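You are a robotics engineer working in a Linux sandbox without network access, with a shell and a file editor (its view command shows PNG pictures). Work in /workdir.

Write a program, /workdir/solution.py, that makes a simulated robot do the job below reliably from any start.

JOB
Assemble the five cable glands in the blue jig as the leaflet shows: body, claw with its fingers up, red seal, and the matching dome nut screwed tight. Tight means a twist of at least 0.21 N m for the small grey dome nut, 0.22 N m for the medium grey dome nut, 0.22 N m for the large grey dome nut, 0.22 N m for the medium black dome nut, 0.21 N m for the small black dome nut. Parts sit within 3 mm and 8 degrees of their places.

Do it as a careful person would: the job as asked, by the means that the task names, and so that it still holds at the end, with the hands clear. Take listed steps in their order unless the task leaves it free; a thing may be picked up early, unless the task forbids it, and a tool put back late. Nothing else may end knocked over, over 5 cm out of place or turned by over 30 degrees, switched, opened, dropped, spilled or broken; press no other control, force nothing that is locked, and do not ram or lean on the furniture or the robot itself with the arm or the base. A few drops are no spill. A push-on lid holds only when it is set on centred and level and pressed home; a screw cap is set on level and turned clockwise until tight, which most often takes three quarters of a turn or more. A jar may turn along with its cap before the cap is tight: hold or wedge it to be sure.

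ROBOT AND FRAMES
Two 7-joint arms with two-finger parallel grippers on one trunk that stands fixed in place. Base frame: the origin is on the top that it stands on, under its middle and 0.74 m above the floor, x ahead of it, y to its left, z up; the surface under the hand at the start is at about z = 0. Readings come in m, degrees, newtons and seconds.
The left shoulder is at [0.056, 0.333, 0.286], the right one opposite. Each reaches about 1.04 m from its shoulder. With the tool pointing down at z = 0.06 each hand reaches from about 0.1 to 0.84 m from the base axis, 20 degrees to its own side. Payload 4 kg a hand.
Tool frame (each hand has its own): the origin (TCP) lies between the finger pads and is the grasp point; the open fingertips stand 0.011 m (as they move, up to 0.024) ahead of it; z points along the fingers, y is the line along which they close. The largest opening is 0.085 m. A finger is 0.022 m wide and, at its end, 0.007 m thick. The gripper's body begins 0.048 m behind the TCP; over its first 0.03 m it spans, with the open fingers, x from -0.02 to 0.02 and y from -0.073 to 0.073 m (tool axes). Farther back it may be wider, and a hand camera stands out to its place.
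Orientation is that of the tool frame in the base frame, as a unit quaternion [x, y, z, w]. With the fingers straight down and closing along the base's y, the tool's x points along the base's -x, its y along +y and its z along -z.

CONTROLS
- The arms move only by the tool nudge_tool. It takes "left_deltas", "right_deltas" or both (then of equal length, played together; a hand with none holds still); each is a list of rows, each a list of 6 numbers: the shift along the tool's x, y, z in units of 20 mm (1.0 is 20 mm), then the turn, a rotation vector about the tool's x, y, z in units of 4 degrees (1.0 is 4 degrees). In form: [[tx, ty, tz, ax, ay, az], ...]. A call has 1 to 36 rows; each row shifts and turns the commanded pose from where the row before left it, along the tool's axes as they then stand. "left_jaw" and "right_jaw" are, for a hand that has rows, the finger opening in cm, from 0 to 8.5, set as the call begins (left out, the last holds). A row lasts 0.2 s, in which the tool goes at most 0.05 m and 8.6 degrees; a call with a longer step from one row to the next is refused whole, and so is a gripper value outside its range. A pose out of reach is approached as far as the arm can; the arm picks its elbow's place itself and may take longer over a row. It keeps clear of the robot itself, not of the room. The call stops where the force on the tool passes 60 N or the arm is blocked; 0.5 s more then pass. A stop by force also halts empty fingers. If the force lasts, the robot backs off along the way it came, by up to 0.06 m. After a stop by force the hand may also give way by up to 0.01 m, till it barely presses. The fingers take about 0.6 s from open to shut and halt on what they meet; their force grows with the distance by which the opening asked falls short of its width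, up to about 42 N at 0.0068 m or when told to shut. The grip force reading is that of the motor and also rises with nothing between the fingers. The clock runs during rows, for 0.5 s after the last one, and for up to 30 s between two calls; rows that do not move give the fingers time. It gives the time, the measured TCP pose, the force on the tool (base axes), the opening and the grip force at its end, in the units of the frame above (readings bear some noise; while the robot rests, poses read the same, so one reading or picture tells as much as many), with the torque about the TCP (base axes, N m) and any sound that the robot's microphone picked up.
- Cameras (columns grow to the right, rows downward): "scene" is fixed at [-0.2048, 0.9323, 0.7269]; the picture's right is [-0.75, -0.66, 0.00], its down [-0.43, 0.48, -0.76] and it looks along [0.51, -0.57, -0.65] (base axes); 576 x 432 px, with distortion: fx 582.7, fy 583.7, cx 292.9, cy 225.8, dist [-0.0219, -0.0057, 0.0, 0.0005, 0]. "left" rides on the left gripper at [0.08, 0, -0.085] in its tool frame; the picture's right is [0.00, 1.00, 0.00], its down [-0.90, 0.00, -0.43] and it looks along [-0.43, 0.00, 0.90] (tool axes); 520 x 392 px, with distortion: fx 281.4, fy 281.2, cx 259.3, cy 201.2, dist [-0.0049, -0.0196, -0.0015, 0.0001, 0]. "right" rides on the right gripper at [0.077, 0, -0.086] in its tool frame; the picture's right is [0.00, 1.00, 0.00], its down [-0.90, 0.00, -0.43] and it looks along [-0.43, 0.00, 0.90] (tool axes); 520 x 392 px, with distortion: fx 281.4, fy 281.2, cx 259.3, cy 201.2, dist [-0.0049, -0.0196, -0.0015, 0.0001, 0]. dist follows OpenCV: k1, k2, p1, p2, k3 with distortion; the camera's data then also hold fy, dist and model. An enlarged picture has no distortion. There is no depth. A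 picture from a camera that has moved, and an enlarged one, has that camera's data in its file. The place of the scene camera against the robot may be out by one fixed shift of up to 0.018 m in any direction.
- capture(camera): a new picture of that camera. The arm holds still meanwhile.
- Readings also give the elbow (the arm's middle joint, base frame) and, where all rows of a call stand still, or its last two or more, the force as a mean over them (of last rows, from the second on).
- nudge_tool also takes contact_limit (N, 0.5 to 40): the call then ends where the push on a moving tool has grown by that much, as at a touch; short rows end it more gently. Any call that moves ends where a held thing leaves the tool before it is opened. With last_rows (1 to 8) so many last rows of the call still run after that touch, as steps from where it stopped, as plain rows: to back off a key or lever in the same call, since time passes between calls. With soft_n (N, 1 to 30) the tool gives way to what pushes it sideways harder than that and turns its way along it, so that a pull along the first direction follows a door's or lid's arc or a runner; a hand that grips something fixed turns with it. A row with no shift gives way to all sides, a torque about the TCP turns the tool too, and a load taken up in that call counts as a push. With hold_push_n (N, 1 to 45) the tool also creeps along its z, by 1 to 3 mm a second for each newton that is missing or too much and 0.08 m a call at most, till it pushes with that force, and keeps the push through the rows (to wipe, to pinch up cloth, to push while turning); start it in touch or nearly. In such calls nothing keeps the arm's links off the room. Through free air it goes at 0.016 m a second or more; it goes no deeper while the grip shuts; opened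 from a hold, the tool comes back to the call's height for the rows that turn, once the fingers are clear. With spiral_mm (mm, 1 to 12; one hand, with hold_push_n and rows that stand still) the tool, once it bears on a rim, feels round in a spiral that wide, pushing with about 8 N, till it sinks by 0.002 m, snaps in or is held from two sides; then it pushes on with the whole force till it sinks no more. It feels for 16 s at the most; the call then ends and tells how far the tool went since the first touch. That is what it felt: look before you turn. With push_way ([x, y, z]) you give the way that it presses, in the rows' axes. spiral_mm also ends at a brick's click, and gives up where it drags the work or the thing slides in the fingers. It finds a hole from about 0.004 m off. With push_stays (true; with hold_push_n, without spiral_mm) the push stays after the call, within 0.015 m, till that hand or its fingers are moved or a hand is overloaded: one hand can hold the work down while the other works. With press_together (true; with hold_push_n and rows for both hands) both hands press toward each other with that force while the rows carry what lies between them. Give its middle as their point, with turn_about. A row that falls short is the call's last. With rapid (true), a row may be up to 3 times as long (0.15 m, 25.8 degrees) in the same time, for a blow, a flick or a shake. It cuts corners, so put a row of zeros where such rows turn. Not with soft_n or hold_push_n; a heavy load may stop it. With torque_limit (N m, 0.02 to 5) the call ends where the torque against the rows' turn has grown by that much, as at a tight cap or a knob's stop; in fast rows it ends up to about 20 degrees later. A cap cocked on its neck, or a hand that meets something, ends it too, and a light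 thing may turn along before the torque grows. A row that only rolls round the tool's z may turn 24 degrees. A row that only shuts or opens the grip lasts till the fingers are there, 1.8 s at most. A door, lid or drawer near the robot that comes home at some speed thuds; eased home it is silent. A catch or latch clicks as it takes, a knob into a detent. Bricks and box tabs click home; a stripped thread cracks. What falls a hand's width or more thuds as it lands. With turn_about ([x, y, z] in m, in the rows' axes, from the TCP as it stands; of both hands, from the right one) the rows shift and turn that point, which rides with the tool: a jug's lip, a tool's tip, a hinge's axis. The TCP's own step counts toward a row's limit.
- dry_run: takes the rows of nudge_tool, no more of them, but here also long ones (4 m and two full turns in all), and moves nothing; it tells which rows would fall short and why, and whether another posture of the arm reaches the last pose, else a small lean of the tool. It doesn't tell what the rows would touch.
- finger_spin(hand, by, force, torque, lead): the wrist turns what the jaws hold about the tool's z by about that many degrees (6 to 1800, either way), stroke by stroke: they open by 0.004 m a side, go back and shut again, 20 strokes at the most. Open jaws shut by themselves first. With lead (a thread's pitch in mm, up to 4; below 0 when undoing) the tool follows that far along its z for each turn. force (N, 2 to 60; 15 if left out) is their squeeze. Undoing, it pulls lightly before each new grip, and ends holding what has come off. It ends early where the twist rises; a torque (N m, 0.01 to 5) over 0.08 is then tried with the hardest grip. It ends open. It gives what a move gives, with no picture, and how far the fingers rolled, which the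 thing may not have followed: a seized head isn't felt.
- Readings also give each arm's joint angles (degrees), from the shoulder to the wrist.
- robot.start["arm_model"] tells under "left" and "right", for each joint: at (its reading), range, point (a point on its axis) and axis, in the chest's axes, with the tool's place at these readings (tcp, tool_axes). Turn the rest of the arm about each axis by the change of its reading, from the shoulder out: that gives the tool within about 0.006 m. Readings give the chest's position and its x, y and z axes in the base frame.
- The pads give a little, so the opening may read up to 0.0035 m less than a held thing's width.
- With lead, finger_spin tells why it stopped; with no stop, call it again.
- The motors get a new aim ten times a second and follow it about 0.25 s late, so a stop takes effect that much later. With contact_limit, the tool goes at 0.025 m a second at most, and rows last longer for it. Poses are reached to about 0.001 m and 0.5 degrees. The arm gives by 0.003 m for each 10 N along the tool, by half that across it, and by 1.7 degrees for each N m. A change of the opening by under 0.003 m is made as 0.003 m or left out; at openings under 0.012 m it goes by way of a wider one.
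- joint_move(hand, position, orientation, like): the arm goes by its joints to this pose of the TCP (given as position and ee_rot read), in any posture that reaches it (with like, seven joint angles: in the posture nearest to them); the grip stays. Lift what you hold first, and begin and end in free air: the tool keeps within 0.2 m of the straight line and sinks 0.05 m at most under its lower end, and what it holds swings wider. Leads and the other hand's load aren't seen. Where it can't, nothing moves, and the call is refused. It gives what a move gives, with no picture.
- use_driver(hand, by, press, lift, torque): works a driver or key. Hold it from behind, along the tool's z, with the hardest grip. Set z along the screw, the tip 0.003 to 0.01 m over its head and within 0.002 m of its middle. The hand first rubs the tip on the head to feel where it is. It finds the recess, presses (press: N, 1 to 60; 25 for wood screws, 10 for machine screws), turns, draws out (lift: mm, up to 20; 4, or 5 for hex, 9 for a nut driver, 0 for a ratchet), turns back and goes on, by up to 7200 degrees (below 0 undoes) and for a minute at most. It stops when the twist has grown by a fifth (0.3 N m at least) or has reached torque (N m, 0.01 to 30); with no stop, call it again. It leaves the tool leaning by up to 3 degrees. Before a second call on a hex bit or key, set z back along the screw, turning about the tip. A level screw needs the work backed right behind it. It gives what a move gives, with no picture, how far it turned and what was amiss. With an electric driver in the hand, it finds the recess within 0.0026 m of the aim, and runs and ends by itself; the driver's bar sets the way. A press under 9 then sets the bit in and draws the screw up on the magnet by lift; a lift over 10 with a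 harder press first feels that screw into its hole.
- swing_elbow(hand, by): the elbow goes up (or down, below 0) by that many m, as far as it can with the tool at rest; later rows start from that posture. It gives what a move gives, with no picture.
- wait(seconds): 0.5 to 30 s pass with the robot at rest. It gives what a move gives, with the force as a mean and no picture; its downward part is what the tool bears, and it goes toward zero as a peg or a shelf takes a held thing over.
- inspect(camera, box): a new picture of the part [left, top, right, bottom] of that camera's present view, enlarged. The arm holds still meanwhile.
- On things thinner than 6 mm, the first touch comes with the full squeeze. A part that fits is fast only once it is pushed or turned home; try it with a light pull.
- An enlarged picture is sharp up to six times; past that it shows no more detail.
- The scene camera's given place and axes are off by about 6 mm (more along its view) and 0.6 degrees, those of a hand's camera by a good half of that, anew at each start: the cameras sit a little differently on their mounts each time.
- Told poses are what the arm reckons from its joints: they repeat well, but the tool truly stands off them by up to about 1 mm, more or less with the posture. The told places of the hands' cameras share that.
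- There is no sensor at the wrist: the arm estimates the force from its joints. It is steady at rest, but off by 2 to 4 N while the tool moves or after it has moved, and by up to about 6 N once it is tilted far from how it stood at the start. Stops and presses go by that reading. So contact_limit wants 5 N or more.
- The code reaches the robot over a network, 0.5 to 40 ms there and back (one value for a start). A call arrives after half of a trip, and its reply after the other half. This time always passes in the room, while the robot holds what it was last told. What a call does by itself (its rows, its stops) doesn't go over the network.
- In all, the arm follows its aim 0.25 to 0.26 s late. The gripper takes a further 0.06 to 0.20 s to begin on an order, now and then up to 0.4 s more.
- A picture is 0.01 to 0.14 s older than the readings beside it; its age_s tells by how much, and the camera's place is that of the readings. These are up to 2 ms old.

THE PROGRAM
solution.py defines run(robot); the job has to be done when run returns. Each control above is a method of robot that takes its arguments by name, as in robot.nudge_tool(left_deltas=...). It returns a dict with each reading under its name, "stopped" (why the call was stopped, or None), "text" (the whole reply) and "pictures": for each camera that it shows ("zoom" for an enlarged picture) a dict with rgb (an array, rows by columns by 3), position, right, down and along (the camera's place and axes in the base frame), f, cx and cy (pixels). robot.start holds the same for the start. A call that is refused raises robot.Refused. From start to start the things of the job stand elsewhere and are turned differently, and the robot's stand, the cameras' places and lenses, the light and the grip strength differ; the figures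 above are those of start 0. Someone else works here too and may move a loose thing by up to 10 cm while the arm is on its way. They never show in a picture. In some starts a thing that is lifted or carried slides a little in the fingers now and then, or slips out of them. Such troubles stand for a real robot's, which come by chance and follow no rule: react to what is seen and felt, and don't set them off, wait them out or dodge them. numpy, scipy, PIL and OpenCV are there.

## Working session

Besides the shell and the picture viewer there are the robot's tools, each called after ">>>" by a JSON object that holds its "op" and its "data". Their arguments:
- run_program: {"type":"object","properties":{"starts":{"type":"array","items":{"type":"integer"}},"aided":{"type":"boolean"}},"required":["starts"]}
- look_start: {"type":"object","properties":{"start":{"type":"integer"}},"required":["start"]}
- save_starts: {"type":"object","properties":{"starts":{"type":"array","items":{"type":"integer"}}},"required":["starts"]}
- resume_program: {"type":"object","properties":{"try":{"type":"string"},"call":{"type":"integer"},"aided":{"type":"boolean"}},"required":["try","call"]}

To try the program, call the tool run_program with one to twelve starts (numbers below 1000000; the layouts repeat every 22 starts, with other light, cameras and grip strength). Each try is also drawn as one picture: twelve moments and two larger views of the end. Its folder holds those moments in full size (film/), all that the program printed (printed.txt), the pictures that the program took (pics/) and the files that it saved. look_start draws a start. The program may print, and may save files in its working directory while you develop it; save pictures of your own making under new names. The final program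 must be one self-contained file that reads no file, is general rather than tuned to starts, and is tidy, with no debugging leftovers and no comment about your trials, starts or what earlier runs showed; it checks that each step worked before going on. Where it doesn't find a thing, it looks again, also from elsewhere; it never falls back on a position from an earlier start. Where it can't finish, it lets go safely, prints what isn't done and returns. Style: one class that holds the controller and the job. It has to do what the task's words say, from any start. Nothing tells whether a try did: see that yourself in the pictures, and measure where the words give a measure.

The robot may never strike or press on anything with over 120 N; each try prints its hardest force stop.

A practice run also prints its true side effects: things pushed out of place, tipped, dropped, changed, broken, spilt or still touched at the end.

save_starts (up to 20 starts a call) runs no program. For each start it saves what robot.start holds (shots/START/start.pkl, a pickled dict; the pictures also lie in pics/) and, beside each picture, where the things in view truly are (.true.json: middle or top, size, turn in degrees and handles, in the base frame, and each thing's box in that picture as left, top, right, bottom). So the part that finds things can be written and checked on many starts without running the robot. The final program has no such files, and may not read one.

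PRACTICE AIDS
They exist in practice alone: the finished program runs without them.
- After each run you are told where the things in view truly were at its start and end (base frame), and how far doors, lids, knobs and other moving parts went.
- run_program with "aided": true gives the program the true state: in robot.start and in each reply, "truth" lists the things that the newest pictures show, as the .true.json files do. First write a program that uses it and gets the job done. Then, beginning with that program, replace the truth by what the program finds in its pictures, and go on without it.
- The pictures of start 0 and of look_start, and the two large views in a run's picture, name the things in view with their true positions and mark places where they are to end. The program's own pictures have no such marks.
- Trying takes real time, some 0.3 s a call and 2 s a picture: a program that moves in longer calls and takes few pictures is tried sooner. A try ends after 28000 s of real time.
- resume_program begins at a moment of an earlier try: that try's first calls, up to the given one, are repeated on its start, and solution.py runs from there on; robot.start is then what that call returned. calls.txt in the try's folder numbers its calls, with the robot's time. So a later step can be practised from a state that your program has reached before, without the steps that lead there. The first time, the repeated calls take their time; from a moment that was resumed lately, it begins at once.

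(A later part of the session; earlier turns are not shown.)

View /workdir/pics/m_scene0.png

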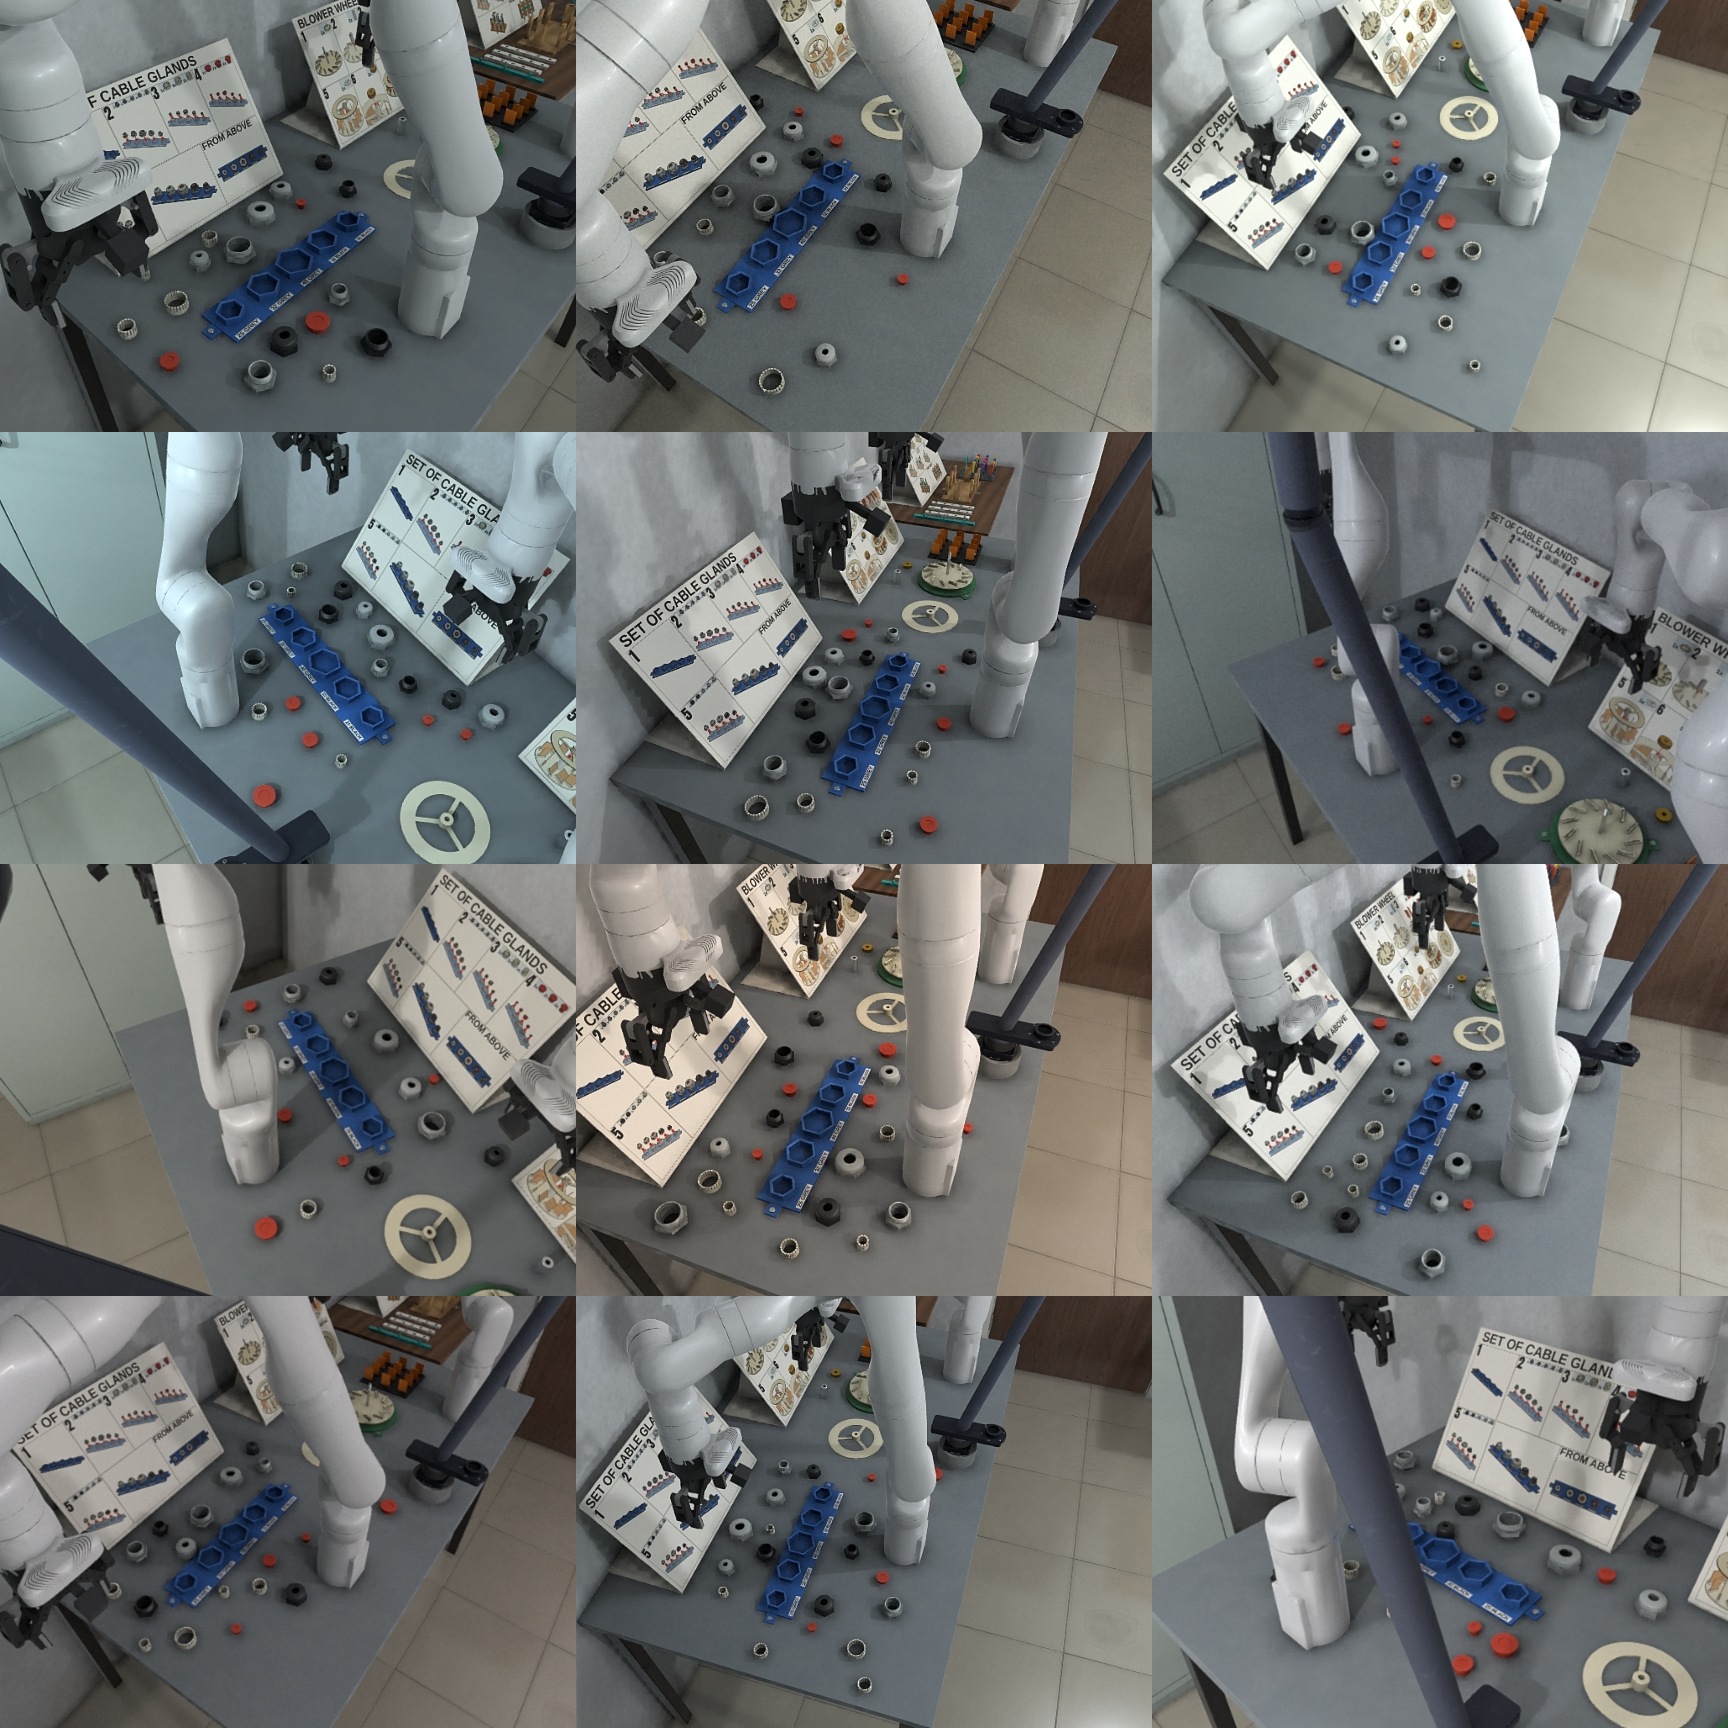

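View /workdir/pics/m_scene1.png

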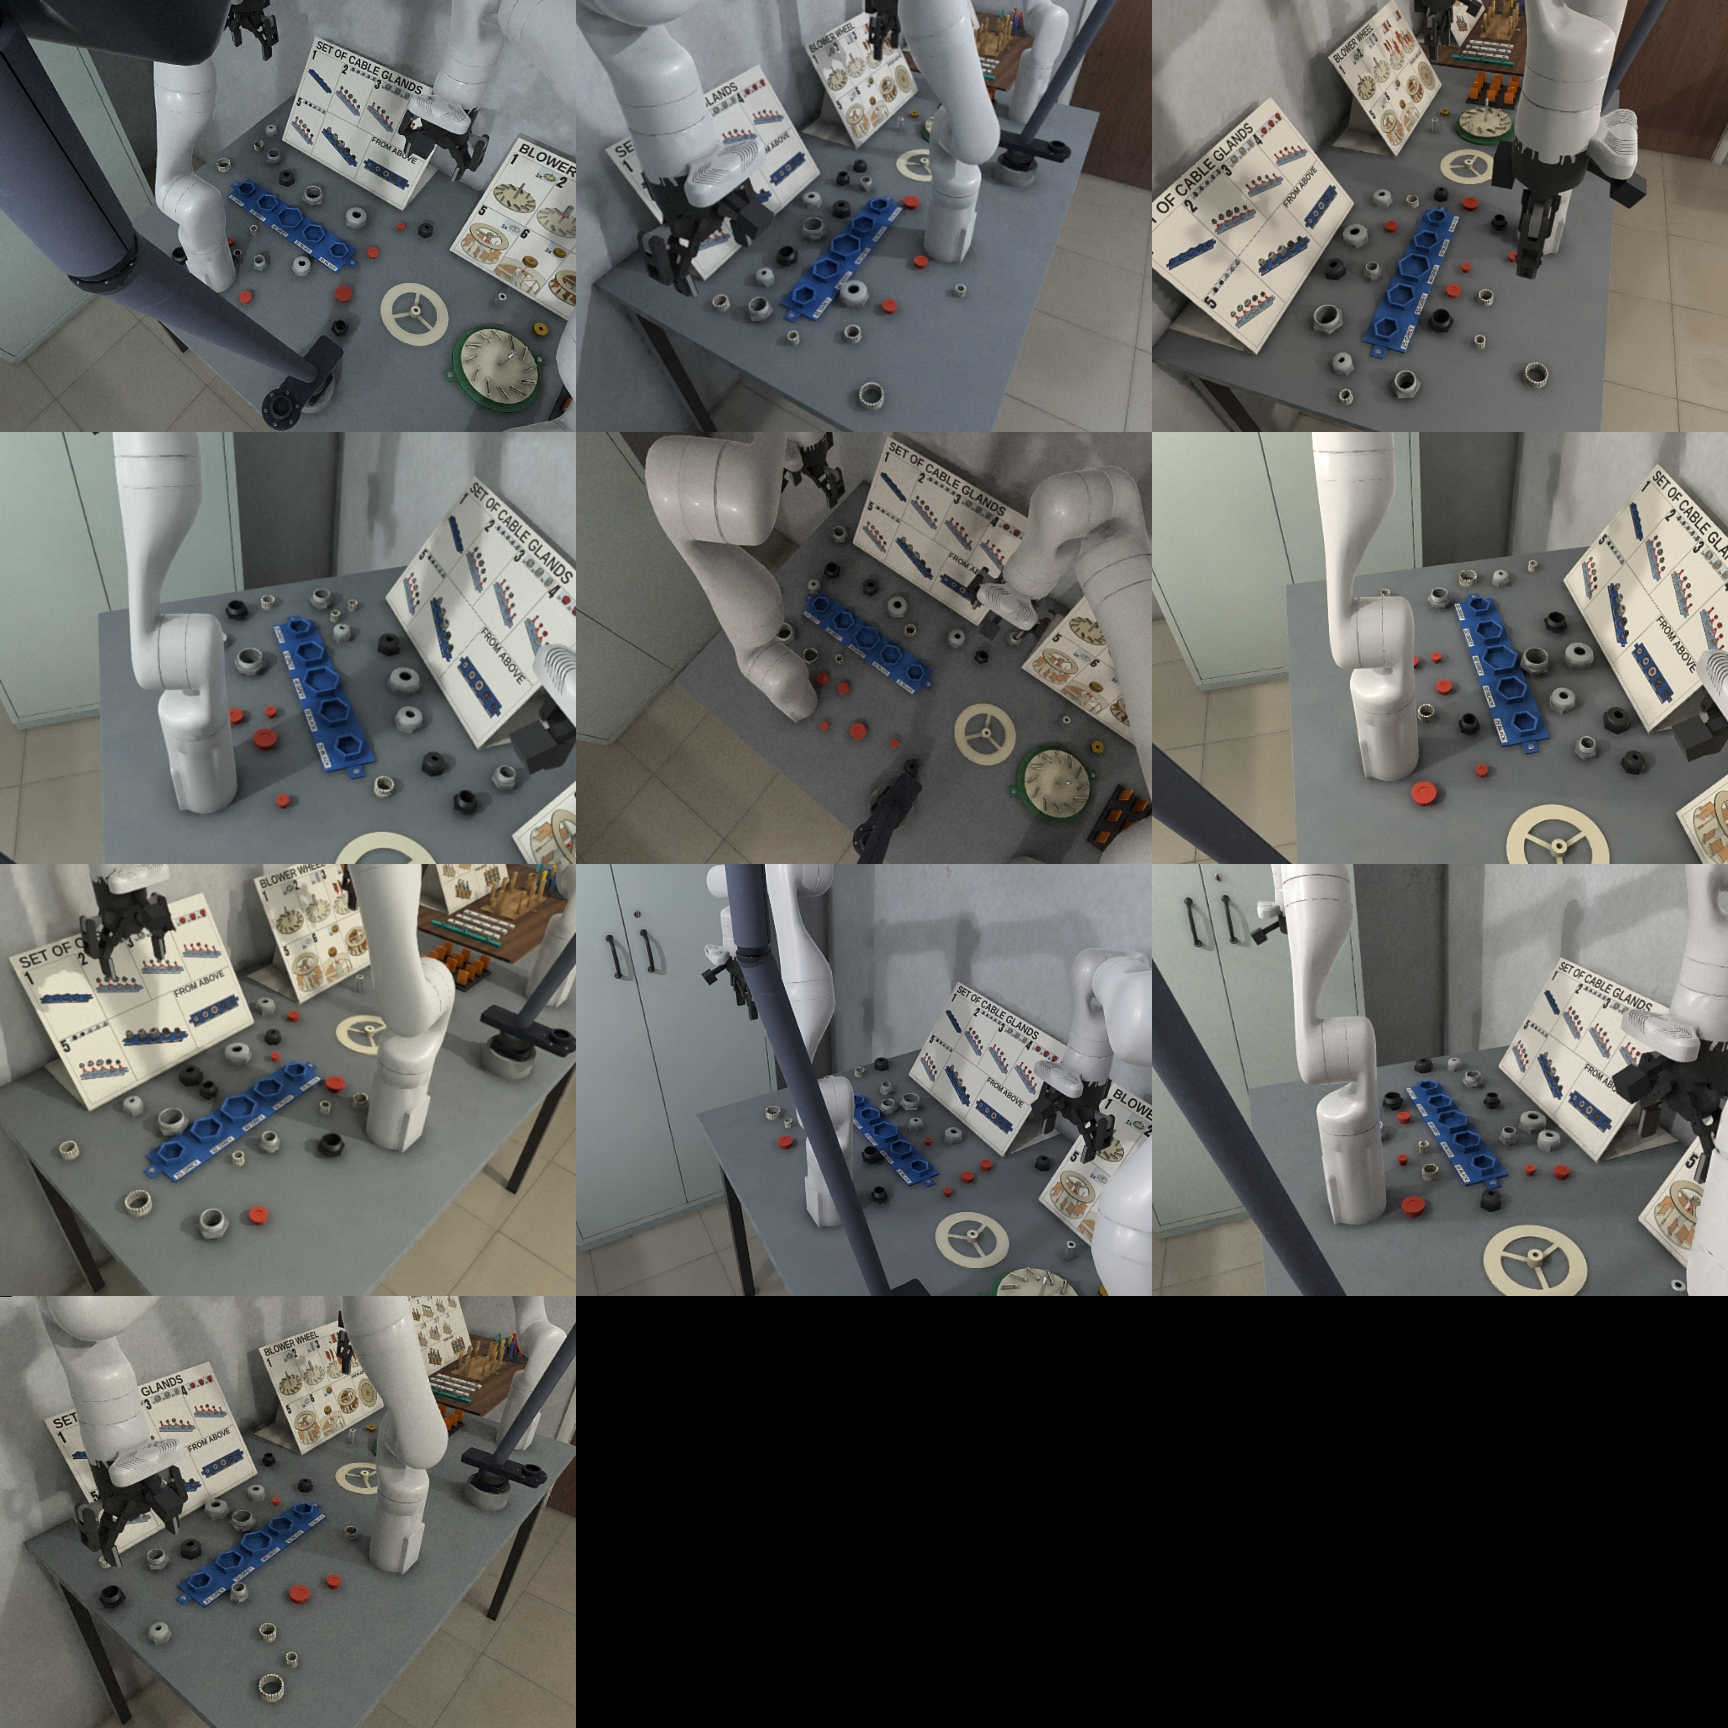

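View /workdir/pics/m_left0.png

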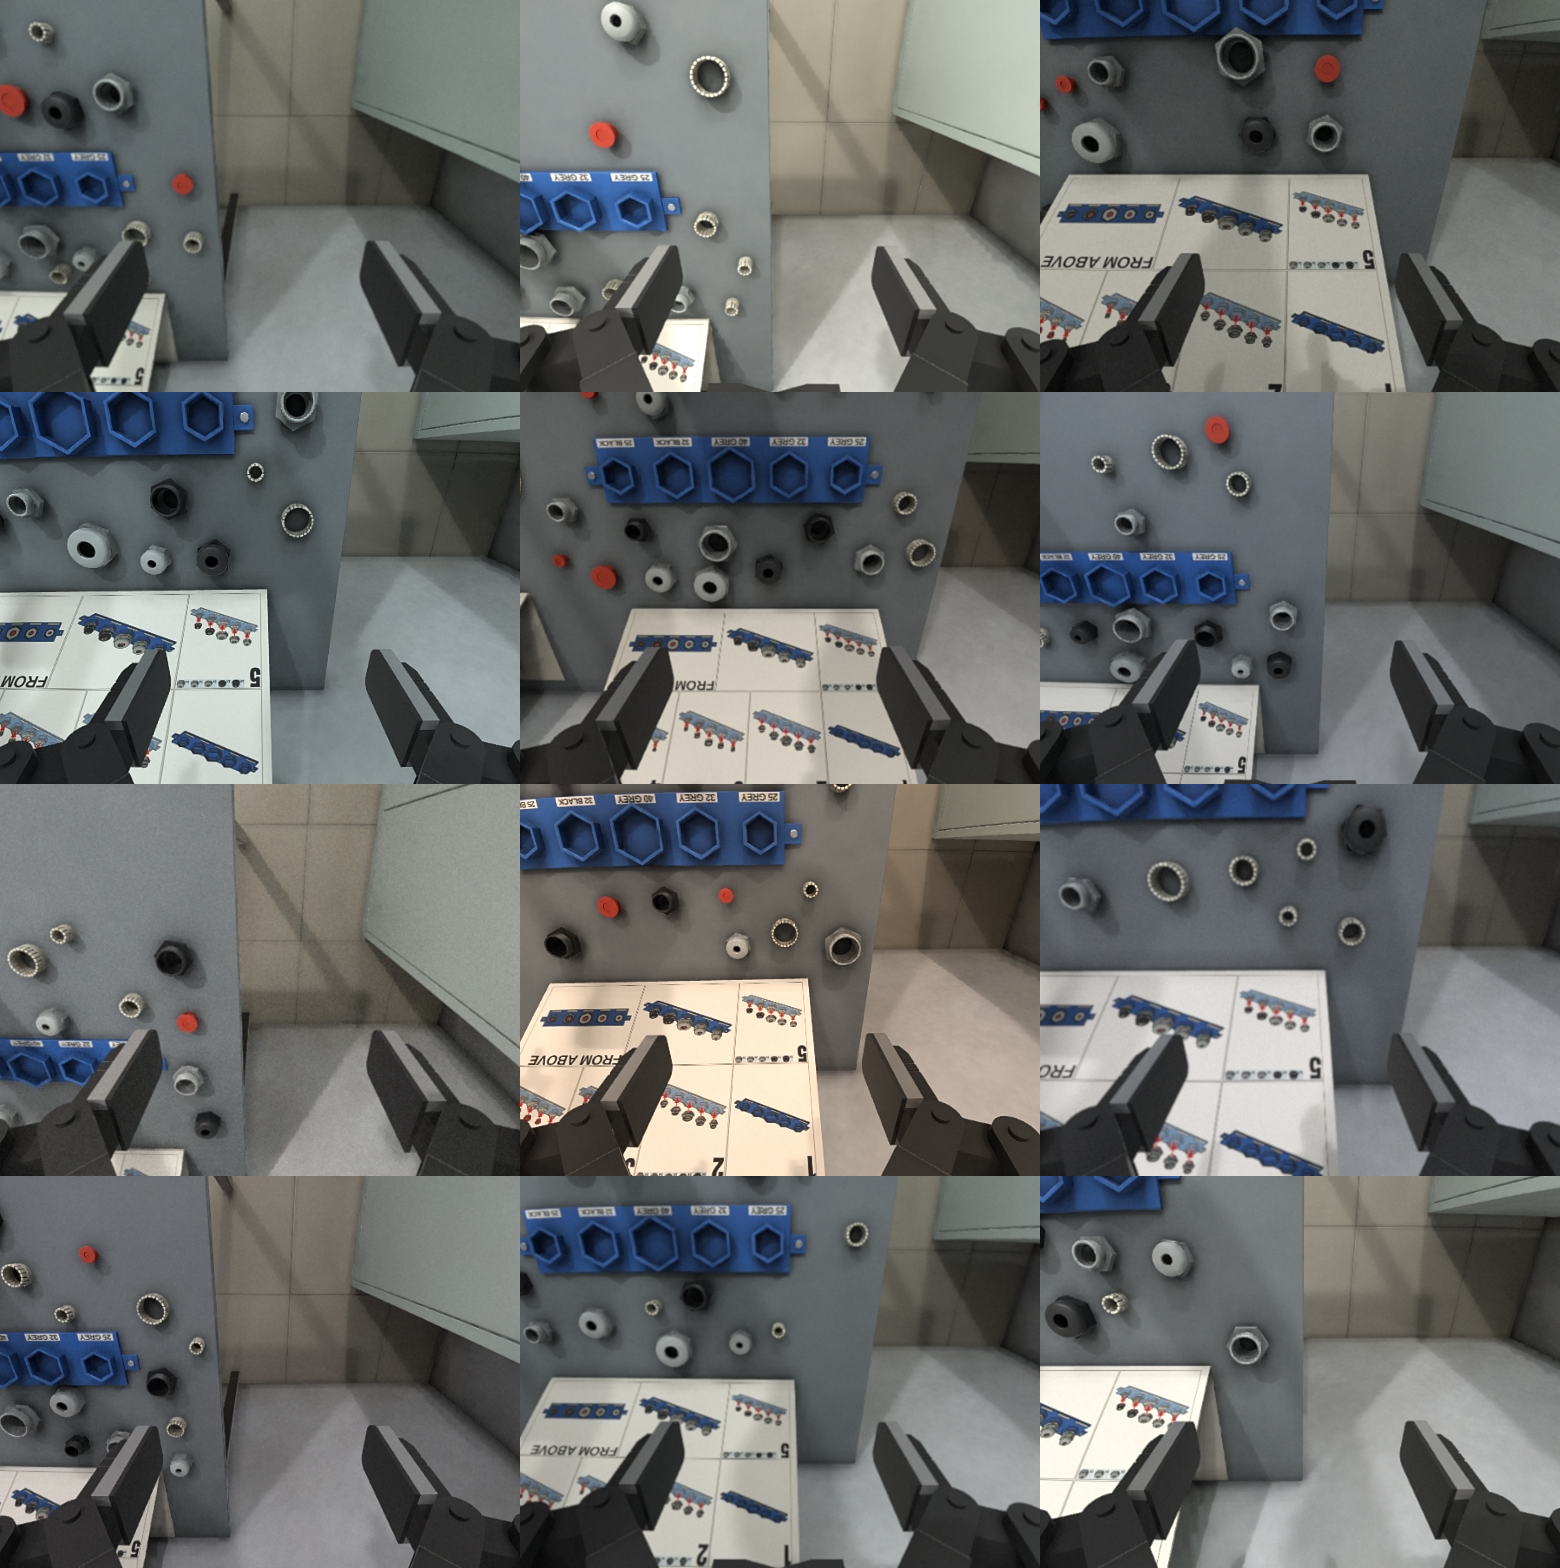

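>>> {"op": "look_start", "data": {"start": 4}}

```text
t: 0.0
left_position: [0.35, 0.457, 0.3467]
left_ee_rot: [0.0, 1.0, 0.0, 0.0]
left_contact_force: [0.0, 0.0, 0.0]
left_ft_torque: [0.0, 0.0, 0.0]
left_grip_width: 0.0853
left_gripper_force: 0.1
left_joint angles: [-15.6, 0.6, 8.4, 98.6, -0.1, 80.8, -156.0]
left_elbow: [0.0641, 0.3371, 0.707]
right_position: [0.3691, 0.0728, 0.3507]
right_ee_rot: [0.0, 1.0, 0.0, 0.0]
right_contact_force: [0.0, 0.0, 0.0]
right_ft_torque: [0.0, 0.0, 0.0]
right_grip_width: 0.0853
right_gripper_force: 0.1
right_joint angles: [52.9, 27.3, 1.1, 62.6, -0.5, 90.1, 128.0]
right_elbow: [0.1811, -0.1792, 0.66]
chest position: [0.0001, -0.0001, 0.286]
chest axes: [[1.0, 0.0, 0.0], [0.0, 1.0, 0.0], [0.0, 0.0, 1.0]]
pictures: runs/003_start4/pics/000_scene.png, runs/003_start4/pics/000_right.png, runs/003_start4/pics/000_left.png
```

```bash
cd /workdir; python3 -c "
import pickle,json,numpy as np
for s in [4,8,13]:
    T={}
    for cam in ['scene','left','right']:
        for t in json.load(open(f'shots/{s}/pics/000_{cam}.true.json'))['things']:
            T[(t['name'],tuple(t['centre']))]=t
    print(s)
    for k,t in T.items(): print('  ',t['name'],t['centre'],t['size'],t['yaw'], round(np.hypot(t['centre'][0]-.06,t['centre'][1]-.33),3))
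print('closest to left base')
for s in range(22):
    T={}
    for cam in ['scene','left','right']:
        for t in json.load(open(f'shots/{s}/pics/000_{cam}.true.json'))['things']:
            T[(t['name'],tuple(t['centre']))]=t
    L=sorted((round(np.hypot(t['centre'][0]-.06,t['centre'][1]-.33),3),t['name'],t['centre'][:2]) for t in T.values())
    P=np.array([t['centre'][:2] for t in T.values()]); R=np.array([t['size'][1]/2 for t in T.values()])
    D=np.linalg.norm(P[:,None]-P[None],axis=2)-R[:,None]-R[None]+np.eye(len(P))*9
    print(s,L[:3], 'min gap',D.min().round(3))
"
```

```text
4
   small grey gland body [0.337, 0.148, 0.015] [0.033, 0.038, 0.03] 3.0 0.331
   small claw [0.179, 0.649, 0.009] [0.02, 0.02, 0.018] -40.0 0.34
   small seal [0.192, 0.223, 0.008] [0.02, 0.02, 0.016] -51.0 0.17
   medium grey gland body [0.414, 0.598, 0.015] [0.042, 0.048, 0.03] 90.0 0.444
   medium claw [0.33, 0.639, 0.009] [0.029, 0.029, 0.018] -120.0 0.41
   medium seal [0.15, 0.383, 0.008] [0.029, 0.029, 0.016] 143.0 0.104
   large grey gland body [0.387, 0.366, 0.015] [0.052, 0.06, 0.03] -63.0 0.329
   large claw [0.403, 0.677, 0.009] [0.039, 0.039, 0.018] -1.0 0.488
   large seal [0.441, 0.181, 0.008] [0.039, 0.039, 0.016] -5.0 0.409
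   medium black gland body [0.365, 0.517, 0.015] [0.042, 0.048, 0.03] -12.0 0.358
   medium claw [0.172, 0.458, 0.009] [0.029, 0.029, 0.018] -4.0 0.17
   medium seal [0.122, 0.605, 0.008] [0.029, 0.029, 0.016] -88.0 0.282
   small black gland body [0.366, 0.251, 0.015] [0.033, 0.038, 0.03] 174.0 0.316
   small claw [0.174, 0.526, 0.009] [0.02, 0.02, 0.018] -31.0 0.227
   small seal [0.413, 0.117, 0.008] [0.02, 0.02, 0.016] -81.0 0.412
   small grey dome nut [0.205, 0.301, 0.012] [0.033, 0.038, 0.025] -102.0 0.148
8
   small grey gland body [0.402, 0.231, 0.015] [0.033, 0.038, 0.03] -127.0 0.356
   small claw [0.428, 0.46, 0.009] [0.02, 0.02, 0.018] 167.0 0.39
   small seal [0.142, 0.434, 0.008] [0.02, 0.02, 0.016] -65.0 0.132
   medium grey gland body [0.164, 0.562, 0.015] [0.042, 0.048, 0.03] 75.0 0.254
   medium claw [0.379, 0.414, 0.009] [0.029, 0.029, 0.018] -157.0 0.33
   medium seal [0.345, 0.072, 0.008] [0.029, 0.029, 0.016] 42.0 0.384
   large grey gland body [0.019, 0.21, 0.015] [0.052, 0.06, 0.03] -60.0 0.127
   large claw [0.39, 0.33, 0.009] [0.039, 0.039, 0.018] 91.0 0.33
   large seal [0.546, -0.016, 0.008] [0.039, 0.039, 0.016] 44.0 0.597
   medium black gland body [0.239, 0.08, 0.015] [0.042, 0.048, 0.03] -77.0 0.307
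   medium claw [0.446, 0.534, 0.009] [0.029, 0.029, 0.018] 25.0 0.437
   medium seal [0.096, 0.478, 0.008] [0.029, 0.029, 0.016] 179.0 0.152
   small black gland body [0.201, 0.208, 0.015] [0.033, 0.038, 0.03] 63.0 0.186
   small claw [0.359, 0.481, 0.009] [0.02, 0.02, 0.018] 104.0 0.335
   small grey dome nut [0.196, 0.446, 0.012] [0.033, 0.038, 0.025] 72.0 0.179
   medium grey dome nut [0.415, 0.127, 0.012] [0.042, 0.048, 0.025] -93.0 0.409
13
   small grey gland body [0.311, 0.233, 0.015] [0.033, 0.038, 0.03] -30.0 0.269
   small claw [0.208, 0.682, 0.009] [0.02, 0.02, 0.018] -83.0 0.382
   medium grey gland body [0.297, 0.665, 0.015] [0.042, 0.048, 0.03] 3.0 0.41
   medium claw [0.374, 0.686, 0.009] [0.029, 0.029, 0.018] -173.0 0.475
   medium seal [0.09, 0.539, 0.008] [0.029, 0.029, 0.016] -37.0 0.211
   large grey gland body [0.333, 0.433, 0.015] [0.052, 0.06, 0.03] -89.0 0.292
   large claw [0.035, 0.711, 0.009] [0.039, 0.039, 0.018] -87.0 0.382
   large seal [0.184, 0.239, 0.008] [0.039, 0.039, 0.016] 33.0 0.154
   medium black gland body [0.334, 0.529, 0.015] [0.042, 0.048, 0.03] -91.0 0.339
   medium claw [0.12, 0.625, 0.009] [0.029, 0.029, 0.018] -71.0 0.301
   medium seal [0.085, 0.407, 0.008] [0.029, 0.029, 0.016] 173.0 0.081
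   small black gland body [0.374, 0.24, 0.015] [0.033, 0.038, 0.03] -94.0 0.327
   small claw [-0.013, 0.44, 0.009] [0.02, 0.02, 0.018] 79.0 0.132
   small grey dome nut [0.341, 0.595, 0.012] [0.033, 0.038, 0.025] 101.0 0.386
   medium grey dome nut [0.397, 0.347, 0.012] [0.042, 0.048, 0.025] 127.0 0.337
   large grey dome nut [0.164, 0.546, 0.012] [0.052, 0.06, 0.025] -176.0 0.24
closest to left base
0 [(np.float64(0.115), 'medium black gland body', [0.08, 0.443]), (np.float64(0.145), 'small grey gland body', [0.185, 0.403]), (np.float64(0.181), 'large seal', [0.175, 0.47])] min gap 0.024
1 [(np.float64(0.108), 'medium black gland body', [0.15, 0.389]), (np.float64(0.11), 'small seal', [0.047, 0.439]), (np.float64(0.287), 'medium seal', [0.197, 0.582])] min gap 0.03
2 [(np.float64(0.102), 'medium claw', [0.151, 0.284]), (np.float64(0.161), 'large claw', [0.113, 0.482]), (np.float64(0.171), 'large seal', [0.194, 0.436])] min gap 0.029
3 [(np.float64(0.088), 'medium claw', [0.123, 0.269]), (np.float64(0.123), 'large grey gland body', [0.174, 0.375]), (np.float64(0.15), 'medium seal', [0.186, 0.248])] min gap 0.027
4 [(np.float64(0.104), 'medium seal', [0.15, 0.383]), (np.float64(0.148), 'small grey dome nut', [0.205, 0.301]), (np.float64(0.17), 'medium claw', [0.172, 0.458])] min gap 0.036
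5 [(np.float64(0.114), 'medium seal', [0.032, 0.44]), (np.float64(0.137), 'small seal', [0.195, 0.355]), (np.float64(0.161), 'small black gland body', [0.209, 0.268])] min gap 0.033
6 [(np.float64(0.111), 'medium seal', [0.152, 0.392]), (np.float64(0.137), 'large seal', [0.024, 0.198]), (np.float64(0.14), 'medium claw', [0.107, 0.198])] min gap 0.023
7 [(np.float64(0.106), 'medium grey gland body', [0.083, 0.433]), (np.float64(0.113), 'medium claw', [0.157, 0.272]), (np.float64(0.129), 'small seal', [0.016, 0.209])] min gap 0.035
8 [(np.float64(0.127), 'large grey gland body', [0.019, 0.21]), (np.float64(0.132), 'small seal', [0.142, 0.434]), (np.float64(0.152), 'medium seal', [0.096, 0.478])] min gap 0.026
9 [(np.float64(0.1), 'small seal', [0.158, 0.308]), (np.float64(0.147), 'medium seal', [0.187, 0.405]), (np.float64(0.173), 'medium claw', [0.166, 0.467])] min gap 0.033
10 [(np.float64(0.1), 'medium seal', [0.084, 0.427]), (np.float64(0.114), 'large grey gland body', [0.168, 0.292]), (np.float64(0.123), 'small black gland body', [0.172, 0.382])] min gap 0.036
11 [(np.float64(0.112), 'medium black gland body', [0.08, 0.44]), (np.float64(0.116), 'medium claw', [0.166, 0.378]), (np.float64(0.232), 'medium seal', [0.136, 0.111])] min gap 0.022
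12 [(np.float64(0.072), 'small claw', [0.132, 0.327]), (np.float64(0.093), 'small seal', [0.145, 0.367]), (np.float64(0.098), 'medium seal', [0.06, 0.232])] min gap 0.022
13 [(np.float64(0.081), 'medium seal', [0.085, 0.407]), (np.float64(0.132), 'small claw', [-0.013, 0.44]), (np.float64(0.154), 'large seal', [0.184, 0.239])] min gap 0.023
14 [(np.float64(0.088), 'small seal', [0.103, 0.407]), (np.float64(0.093), 'small black gland body', [0.152, 0.316]), (np.float64(0.182), 'large seal', [0.232, 0.269])] min gap 0.032
15 [(np.float64(0.121), 'small seal', [0.166, 0.271]), (np.float64(0.123), 'large seal', [0.166, 0.393]), (np.float64(0.14), 'medium seal', [0.126, 0.454])] min gap 0.022
16 [(np.float64(0.08), 'medium seal', [0.139, 0.317]), (np.float64(0.093), 'small seal', [0.05, 0.238]), (np.float64(0.115), 'medium seal', [0.151, 0.26])] min gap 0.025
17 [(np.float64(0.094), 'large seal', [0.1, 0.245]), (np.float64(0.102), 'medium claw', [0.134, 0.4]), (np.float64(0.143), 'small black gland body', [0.2, 0.358])] min gap 0.025
18 [(np.float64(0.087), 'medium claw', [0.146, 0.315]), (np.float64(0.124), 'medium black gland body', [0.107, 0.445]), (np.float64(0.13), 'small claw', [0.182, 0.376])] min gap 0.031
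19 [(np.float64(0.108), 'small black gland body', [0.166, 0.308]), (np.float64(0.187), 'medium black gland body', [0.216, 0.433]), (np.float64(0.252), 'large seal', [0.058, 0.582])] min gap 0.012
20 [(np.float64(0.094), 'large seal', [0.142, 0.284]), (np.float64(0.13), 'small seal', [0.161, 0.412]), (np.float64(0.14), 'medium claw', [0.197, 0.359])] min gap 0.026
21 [(np.float64(0.103), 'medium claw', [0.163, 0.331]), (np.float64(0.151), 'medium seal', [0.101, 0.475]), (np.float64(0.225), 'large seal', [0.129, 0.544])] min gap 0.023
```

View /workdir/runs/003_start4/pics/000_left.png

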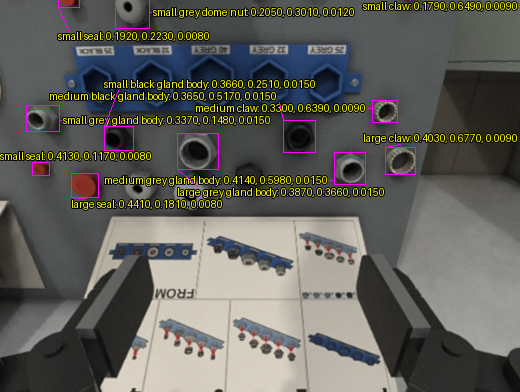

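```bash
cd /workdir; cat > solution.py <<'EOF'
import numpy as np, pickle, time
from scipy.spatial.transform import Rotation as Rot
from PIL import Image

def run(robot):
    st = robot.start
    print([k for k in st], st.get('truth'))
    print([m for m in dir(robot) if not m.startswith('_')])
    r = robot.inspect(camera='scene', box=[20, 90, 260, 350])
    print(r['text']); print({k:{a:(b if a!='rgb' else b.shape) for a,b in p.items()} for k,p in r['pictures'].items()})
    r = robot.inspect(camera='left', box=[60, 30, 370, 130])
    print(r['text']); print({k:{a:(b if a!='rgb' else b.shape) for a,b in p.items()} for k,p in r['pictures'].items()})
    r = robot.inspect(camera='left', box=[150, 115, 280, 213])
    r = robot.inspect(camera='left', box=[290, 90, 420, 188])
    r = robot.inspect(camera='left', box=[10, 100, 140, 205])
    r = robot.inspect(camera='left', box=[90, 210, 380, 392])
    r = robot.inspect(camera='left', box=[190, 215, 310, 300])
    r = robot.nudge_tool(left_deltas=[[0,0,1,0,0,0]]*5)
    print(r['text']); print(list(r), list(r.get('pictures',{})))
    print(r.get('truth'))
    r = robot.capture(camera='left')
    print(r['text']); print(list(r), list(r.get('pictures',{})))
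    r = robot.dry_run(left_deltas=[[0,0,1,0,0,0]]*10+[[1,0,0,0,0,0]]*10)
    print(r)
EOF
```

```text
(no output)
```

>>> {"op": "run_program", "data": {"starts": [4], "aided": true}}

```text
start 4: the program ran to its end; ended at 2 s after 10 calls; force stops 0; side effects: none; picture: runs/004_start4/film.png
truly, at the start (base frame, m): small grey gland body middle [0.337, 0.148, 0.015], turned 3.0 degrees; small claw middle [0.179, 0.649, 0.009], turned -40.0 degrees; small seal middle [0.192, 0.223, 0.008], turned -51.0 degrees; medium grey gland body middle [0.414, 0.598, 0.015], turned 90.0 degrees; medium claw middle [0.33, 0.639, 0.009], turned -120.0 degrees; medium seal middle [0.15, 0.383, 0.008], turned 143.0 degrees; large grey gland body middle [0.387, 0.366, 0.015], turned -63.0 degrees; large claw middle [0.403, 0.677, 0.009], turned -1.0 degrees; large seal middle [0.441, 0.181, 0.008], turned -5.0 degrees; medium black gland body middle [0.365, 0.517, 0.015], turned -12.0 degrees; medium claw middle [0.172, 0.458, 0.009], turned -4.0 degrees; medium seal middle [0.122, 0.605, 0.008], turned -88.0 degrees; small black gland body middle [0.366, 0.251, 0.015], turned 174.0 degrees; small claw middle [0.174, 0.526, 0.009], turned -31.0 degrees; small seal middle [0.413, 0.117, 0.008], turned -81.0 degrees; small grey dome nut middle [0.205, 0.301, 0.012], turned -102.0 degrees
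truly, at the end (base frame, m): small grey gland body middle [0.337, 0.148, 0.015], turned 3.0 degrees; small claw middle [0.179, 0.649, 0.009], turned -40.0 degrees; small seal middle [0.192, 0.223, 0.008], turned -51.0 degrees; medium grey gland body middle [0.414, 0.598, 0.015], turned 90.0 degrees; medium claw middle [0.33, 0.639, 0.009], turned -120.0 degrees; medium seal middle [0.15, 0.383, 0.008], turned 143.0 degrees; large grey gland body middle [0.387, 0.366, 0.015], turned -63.0 degrees; large claw middle [0.403, 0.677, 0.009], turned -1.0 degrees; large seal middle [0.441, 0.181, 0.008], turned -5.0 degrees; medium black gland body middle [0.365, 0.517, 0.015], turned -12.0 degrees; medium claw middle [0.172, 0.458, 0.009], turned -4.0 degrees; medium seal middle [0.122, 0.605, 0.008], turned -88.0 degrees; small black gland body middle [0.366, 0.251, 0.015], turned 174.0 degrees; small claw middle [0.174, 0.526, 0.009], turned -31.0 degrees; small seal middle [0.413, 0.117, 0.008], turned -81.0 degrees; small grey dome nut middle [0.205, 0.301, 0.012], turned -102.0 degrees
er); short by 0.021 m and 0.0 degrees; no clear posture reaches the last pose from here; it does with the tool turned by [-15.0, 0.0, 0.0] degrees about the base axes)', 'truth': [{'name': 'small grey gland body', 'centre': [0.337, 0.148, 0.015], 'size': [0.033, 0.038, 0.03], 'yaw': 3.0, 'tilt': 0, 'foot_top_z': [0.0, 0.03]}, {'name': 'small claw', 'centre': [0.179, 0.649, 0.009], 'size': [0.02, 0.02, 0.018], 'yaw': -40.0, 'tilt': 0, 'foot_top_z': [0.0, 0.018]}, {'name': 'small seal', 'centre': [0.192, 0.223, 0.008], 'size': [0.02, 0.02, 0.016], 'yaw': -51.0, 'tilt': 0, 'foot_top_z': [0.0, 0.016]}, {'name': 'medium grey gland body', 'centre': [0.414, 0.598, 0.015], 'size': [0.042, 0.048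, 0.03], 'yaw': 90.0, 'tilt': 0, 'foot_top_z': [0.0, 0.03]}, {'name': 'medium claw', 'centre': [0.33, 0.639, 0.009], 'size': [0.029, 0.029, 0.018], 'yaw': -120.0, 'tilt': 0, 'foot_top_z': [0.0, 0.018]}, {'name': 'medium seal', 'centre': [0.15, 0.383, 0.008], 'size': [0.029, 0.029, 0.016], 'yaw': 143.0, 'tilt': 0, 'foot_top_z': [0.0, 0.016]}, {'name': 'large grey gland body', 'centre': [0.387, 0.366, 0.015], 'size': [0.052, 0.06, 0.03], 'yaw': -63.0, 'tilt': 0, 'foot_top_z': [0.0, 0.03]}, {'name': 'large claw', 'centre': [0.403, 0.677, 0.009], 'size': [0.039, 0.039, 0.018], 'yaw': -1.0, 'tilt': 0, 'foot_top_z': [0.0, 0.018]}, {'name': 'large seal', 'centre': [0.441, 0.181, 0.008], 'size': [0.039, 0.039, 0.016], 'yaw': -5.0, 'tilt': 0, 'foot_top_z': [0.0, 0.016]}, {'name': 'medium black gland body', 'centre': [0.365, 0.517, 0.015], 'size': [0.042, 0.048, 0.03], 'yaw': -12.0, 'tilt': 0, 'foot_top_z': [0.0, 0.03]}, {'name': 'medium claw', 'centre': [0.172, 0.458, 0.009], 'size': [0.029, 0.029, 0.018], 'yaw': -4.0, 'tilt': 0, 'foot_top_z': [0.0, 0.018]}, {'name': 'medium seal', 'centre': [0.122, 0.605, 0.008], 'size': [0.029, 0.029, 0.016], 'yaw': -88.0, 'tilt': 0, 'foot_top_z': [0.0, 0.016]}, {'name': 'small black gland body', 'centre': [0.366, 0.251, 0.015], 'size': [0.033, 0.038, 0.03], 'yaw': 174.0, 'tilt': 0, 'foot_top_z': [0.0, 0.03]}, {'name': 'small claw', 'centre': [0.174, 0.526, 0.009], 'size': [0.02, 0.02, 0.018], 'yaw': -31.0, 'tilt': 0, 'foot_top_z': [0.0, 0.018]}, {'name': 'small seal', 'centre': [0.413, 0.117, 0.008], 'size': [0.02, 0.02, 0.016], 'yaw': -81.0, 'tilt': 0, 'foot_top_z': [0.0, 0.016]}, {'name': 'small grey dome nut', 'centre': [0.205, 0.301, 0.012], 'size': [0.033, 0.038, 0.025], 'yaw': -102.0, 'tilt': 0, 'foot_top_z': [0.0, 0.025]}], 'pictures':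 {}}
```

```bash
cd /workdir/runs/004_start4; ls -R . | head -60; cat calls.txt; cut -c1-900 printed.txt
```

```text
.:
calls.txt
film
film.png
pics
printed.txt
solution.py

./film:
00_0s.png
01_0s.png
02_0s.png
03_0s.png
04_0s.png
05_0s.png
06_2s.png
07_2s.png
08_2s.png
09_2s.png
10_2s.png
11_2s.png

./pics:
000_left.json
000_left.png
000_right.json
000_right.png
000_scene.json
000_scene.png
001_zoom.json
001_zoom.png
002_zoom.json
002_zoom.png
003_zoom.json
003_zoom.png
004_zoom.json
004_zoom.png
005_zoom.json
005_zoom.png
006_zoom.json
006_zoom.png
007_zoom.json
007_zoom.png
009_left.json
009_left.png
1 0.1 s inspect
2 0.1 s inspect
3 0.2 s inspect
4 0.2 s inspect
5 0.3 s inspect
6 0.3 s inspect
7 0.4 s inspect
8 1.9 s nudge_tool
9 2.0 s capture
10 2.0 s dry_run
['stopped', 'text', 't', 'left_position', 'left_ee_rot', 'left_contact_force', 'left_ft_torque', 'left_grip_width', 'left_gripper_force', 'left_joint angles', 'left_elbow', 'right_position', 'right_ee_rot', 'right_contact_force', 'right_ft_torque', 'right_grip_width', 'right_gripper_force', 'right_joint angles', 'right_elbow', 'chest position', 'chest axes', 'truth', 'pictures', 'arm_model'] [{'name': 'small grey gland body', 'centre': [0.337, 0.148, 0.015], 'size': [0.033, 0.038, 0.03], 'yaw': 3.0, 'tilt': 0, 'foot_top_z': [0.0, 0.03]}, {'name': 'small claw', 'centre': [0.179, 0.649, 0.009], 'size': [0.02, 0.02, 0.018], 'yaw': -40.0, 'tilt': 0, 'foot_top_z': [0.0, 0.018]}, {'name': 'small seal', 'centre': [0.192, 0.223, 0.008], 'size': [0.02, 0.02, 0.016], 'yaw': -51.0, 'tilt': 0, 'foot_top_z': [0.0, 0.016]}, {'name': 'medium grey gland body', 'centre': [0.414, 0.598, 0.015], 'size': [0
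['Refused', 'start']
1.66 times; it has an f, cx and cy of its own
{'zoom': {'position': array([0.0721, 0.9849, 0.6952]), 'right': array([-0.9384, -0.3456,  0.    ]), 'down': array([-0.2287,  0.621 , -0.7497]), 'along': array([ 0.2591, -0.7035, -0.6617]), 'f': 732.6, 'cx': 506.9, 'cy': 227.2, 'age_s': 0.135, 'rgb': (435, 576, 3)}}
1.65 times; it has an f, cx and cy of its own
{'zoom': {'position': array([0.2735, 0.4563, 0.4335]), 'right': array([2.2e-03, 1.0e+00, 1.0e-04]), 'down': array([ 0.9023, -0.002 ,  0.4311]), 'along': array([ 4.311e-01, -8.000e-04, -9.023e-01]), 'f': 465.2, 'cx': 335.7, 'cy': 351.0, 'age_s': 0.134, 'rgb': (392, 520, 3)}}
t: 1.9
left_position: [0.3494, 0.4569, 0.2465]
left_ee_rot: [-0.001, 1.0, 0.0, -0.001]
left_contact_force: [0.2, 1.4, -0.3]
left_ft_torque: [-0.13, 0.1, 0.14]
left_grip_width: 0.0853
left_gripper_force: 0.2
left_joint angles: [-15.9, 5.2, 8.7, 113.1, -0.9, 61.9, -155.1]
left_elbow: [0.0959, 0.346, 0.705]
right_position: [0.3691, 0.0728, 0.3507]
right_ee_rot: [0.0, 1.0, 0.0, 0.0]
right_contact_force: [-0.1, 0.1, 0.0]
right_ft_torque: [-0.02, -0.01, 0.0]
right_grip_width: 0.0853
right_gripper_force: 0.1
right_joint angles: [52.9, 27.3, 1.1, 62.6, -0.5, 90.1, 128.0]
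right_elbow: [0.1811, -0.1792, 0.66]
left joints allow a turn about the tool's z of: [330.0, -20.0]
chest position: [0.0001, -0.0001, 0.286]
chest axes: [[1.0, 0.0, 0.0], [0.0, 1.0, 0.0], [0.0, 0.0, 1.0]]
['stopped', 'text', 't', 'left_position', 'left_ee_rot', 'left_contact_force', 'left_ft_torque', 'left_grip_width', 'left_gripper_force', 'left_joint angles', 'left_elbow', 'right_position', 'right_ee_rot', 'right_contact_force', 'right_ft_torque', 'right_grip_width', 'right_gripper_force', 'right_joint angles', 'right_elbow', "left joints allow a turn about the tool's z of", 'chest position', 'chest axes', 'truth', 'pictures'] []
[{'name': 'small grey gland body', 'centre': [0.337, 0.148, 0.015], 'size': [0.033, 0.038, 0.03], 'yaw': 3.0, 'tilt': 0, 'foot_top_z': [0.0, 0.03]}, {'name': 'small claw', 'centre': [0.179, 0.649, 0.009], 'size': [0.02, 0.02, 0.018], 'yaw': -40.0, 'tilt': 0, 'foot_top_z': [0.0, 0.018]}, {'name': 'small seal', 'centre': [0.192, 0.223, 0.008], 'size': [0.02, 0.02, 0.016], 'yaw': -51.0, 'tilt': 0, 'foot_top_z': [0.0, 0.016]}, {'name': 'medium grey gland body', 'centre': [0.414, 0.598, 0.015], 'size': [0.042, 0.048, 0.03], 'yaw': 90.0, 'tilt': 0, 'foot_top_z': [0.0, 0.03]}, {'name': 'medium claw', 'centre': [0.33, 0.639, 0.009], 'size': [0.029, 0.029, 0.018], 'yaw': -120.0, 'tilt': 0, 'foot_top_z': [0.0, 0.018]}, {'name': 'medium seal', 'centre': [0.15, 0.383, 0.008], 'size': [0.029, 0.029, 0.016], 'yaw': 143.0, 'tilt': 0, 'foot_top_z': [0.0, 0.016]}, {'name': 'large grey gland body', 'centr
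taken
['stopped', 'text', 'taken', 'truth', 'pictures'] ['left']
{'stopped': None, 'text': 'left hand would fall short: row 16, 17, 18, 19, 20 (row 16: joint 4, 7 at its end (1 is at the shoulder); short by 0.021 m and 0.0 degrees; no clear posture reaches the last pose from here; it does with the tool turned by [-15.0, 0.0, 0.0] degrees about the base axes)', 'left hand would fall short': 'row 16, 17, 18, 19, 20 (row 16: joint 4, 7 at its end (1 is at the shoulder); short by 0.021 m and 0.0 degrees; no clear posture reaches the last pose from here; it does with the tool turned by [-15.0, 0.0, 0.0] degrees about the base axes)', 'truth': [{'name': 'small grey gland body', 'centre': [0.337, 0.148, 0.015], 'size': [0.033, 0.038, 0.03], 'yaw': 3.0, 'tilt': 0, 'foot_top_z': [0.0, 0.03]}, {'name': 'small claw', 'centre': [0.179, 0.649, 0.009], 'size': [0.02, 0.02, 0.018], 'yaw': -40.0, 'tilt': 0, 'foot_top_z': [0.0, 0.018]}, {'name': 'small seal', 'centre'
```

```bash
cd /workdir; cat > mont.py <<'EOF'
import sys, numpy as np
from PIL import Image
def mont(files, out, cols=3, scale=1.0):
    ims=[Image.open(f).convert('RGB') if isinstance(f,str) else Image.fromarray(f) for f in files]
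    if scale!=1: ims=[i.resize((int(i.width*scale),int(i.height*scale)),Image.LANCZOS) for i in ims]
    w=max(i.width for i in ims); h=max(i.height for i in ims)
    rows=(len(ims)+cols-1)//cols
    M=Image.new('RGB',(w*cols,h*rows))
    for k,i in enumerate(ims): M.paste(i,((k%cols)*w,(k//cols)*h))
    M.save(out)
if __name__=='__main__':
    mont(sys.argv[4:],sys.argv[1],int(sys.argv[2]),float(sys.argv[3]))
EOF
python3 mont.py pics/a.png 3 1 runs/004_start4/pics/00[1-7]_zoom.png runs/004_start4/pics/009_left.png; cat runs/004_start4/pics/003_zoom.json
```

```text
{"position": [0.2735, 0.4563, 0.4335], "right": [0.0021, 1.0, 0.0001], "down": [0.9024, -0.002, 0.4311], "along": [0.4311, -0.0008, -0.9024], "f": 1122.3, "cx": 436.9, "cy": 343.9, "age_s": 0.128}
```

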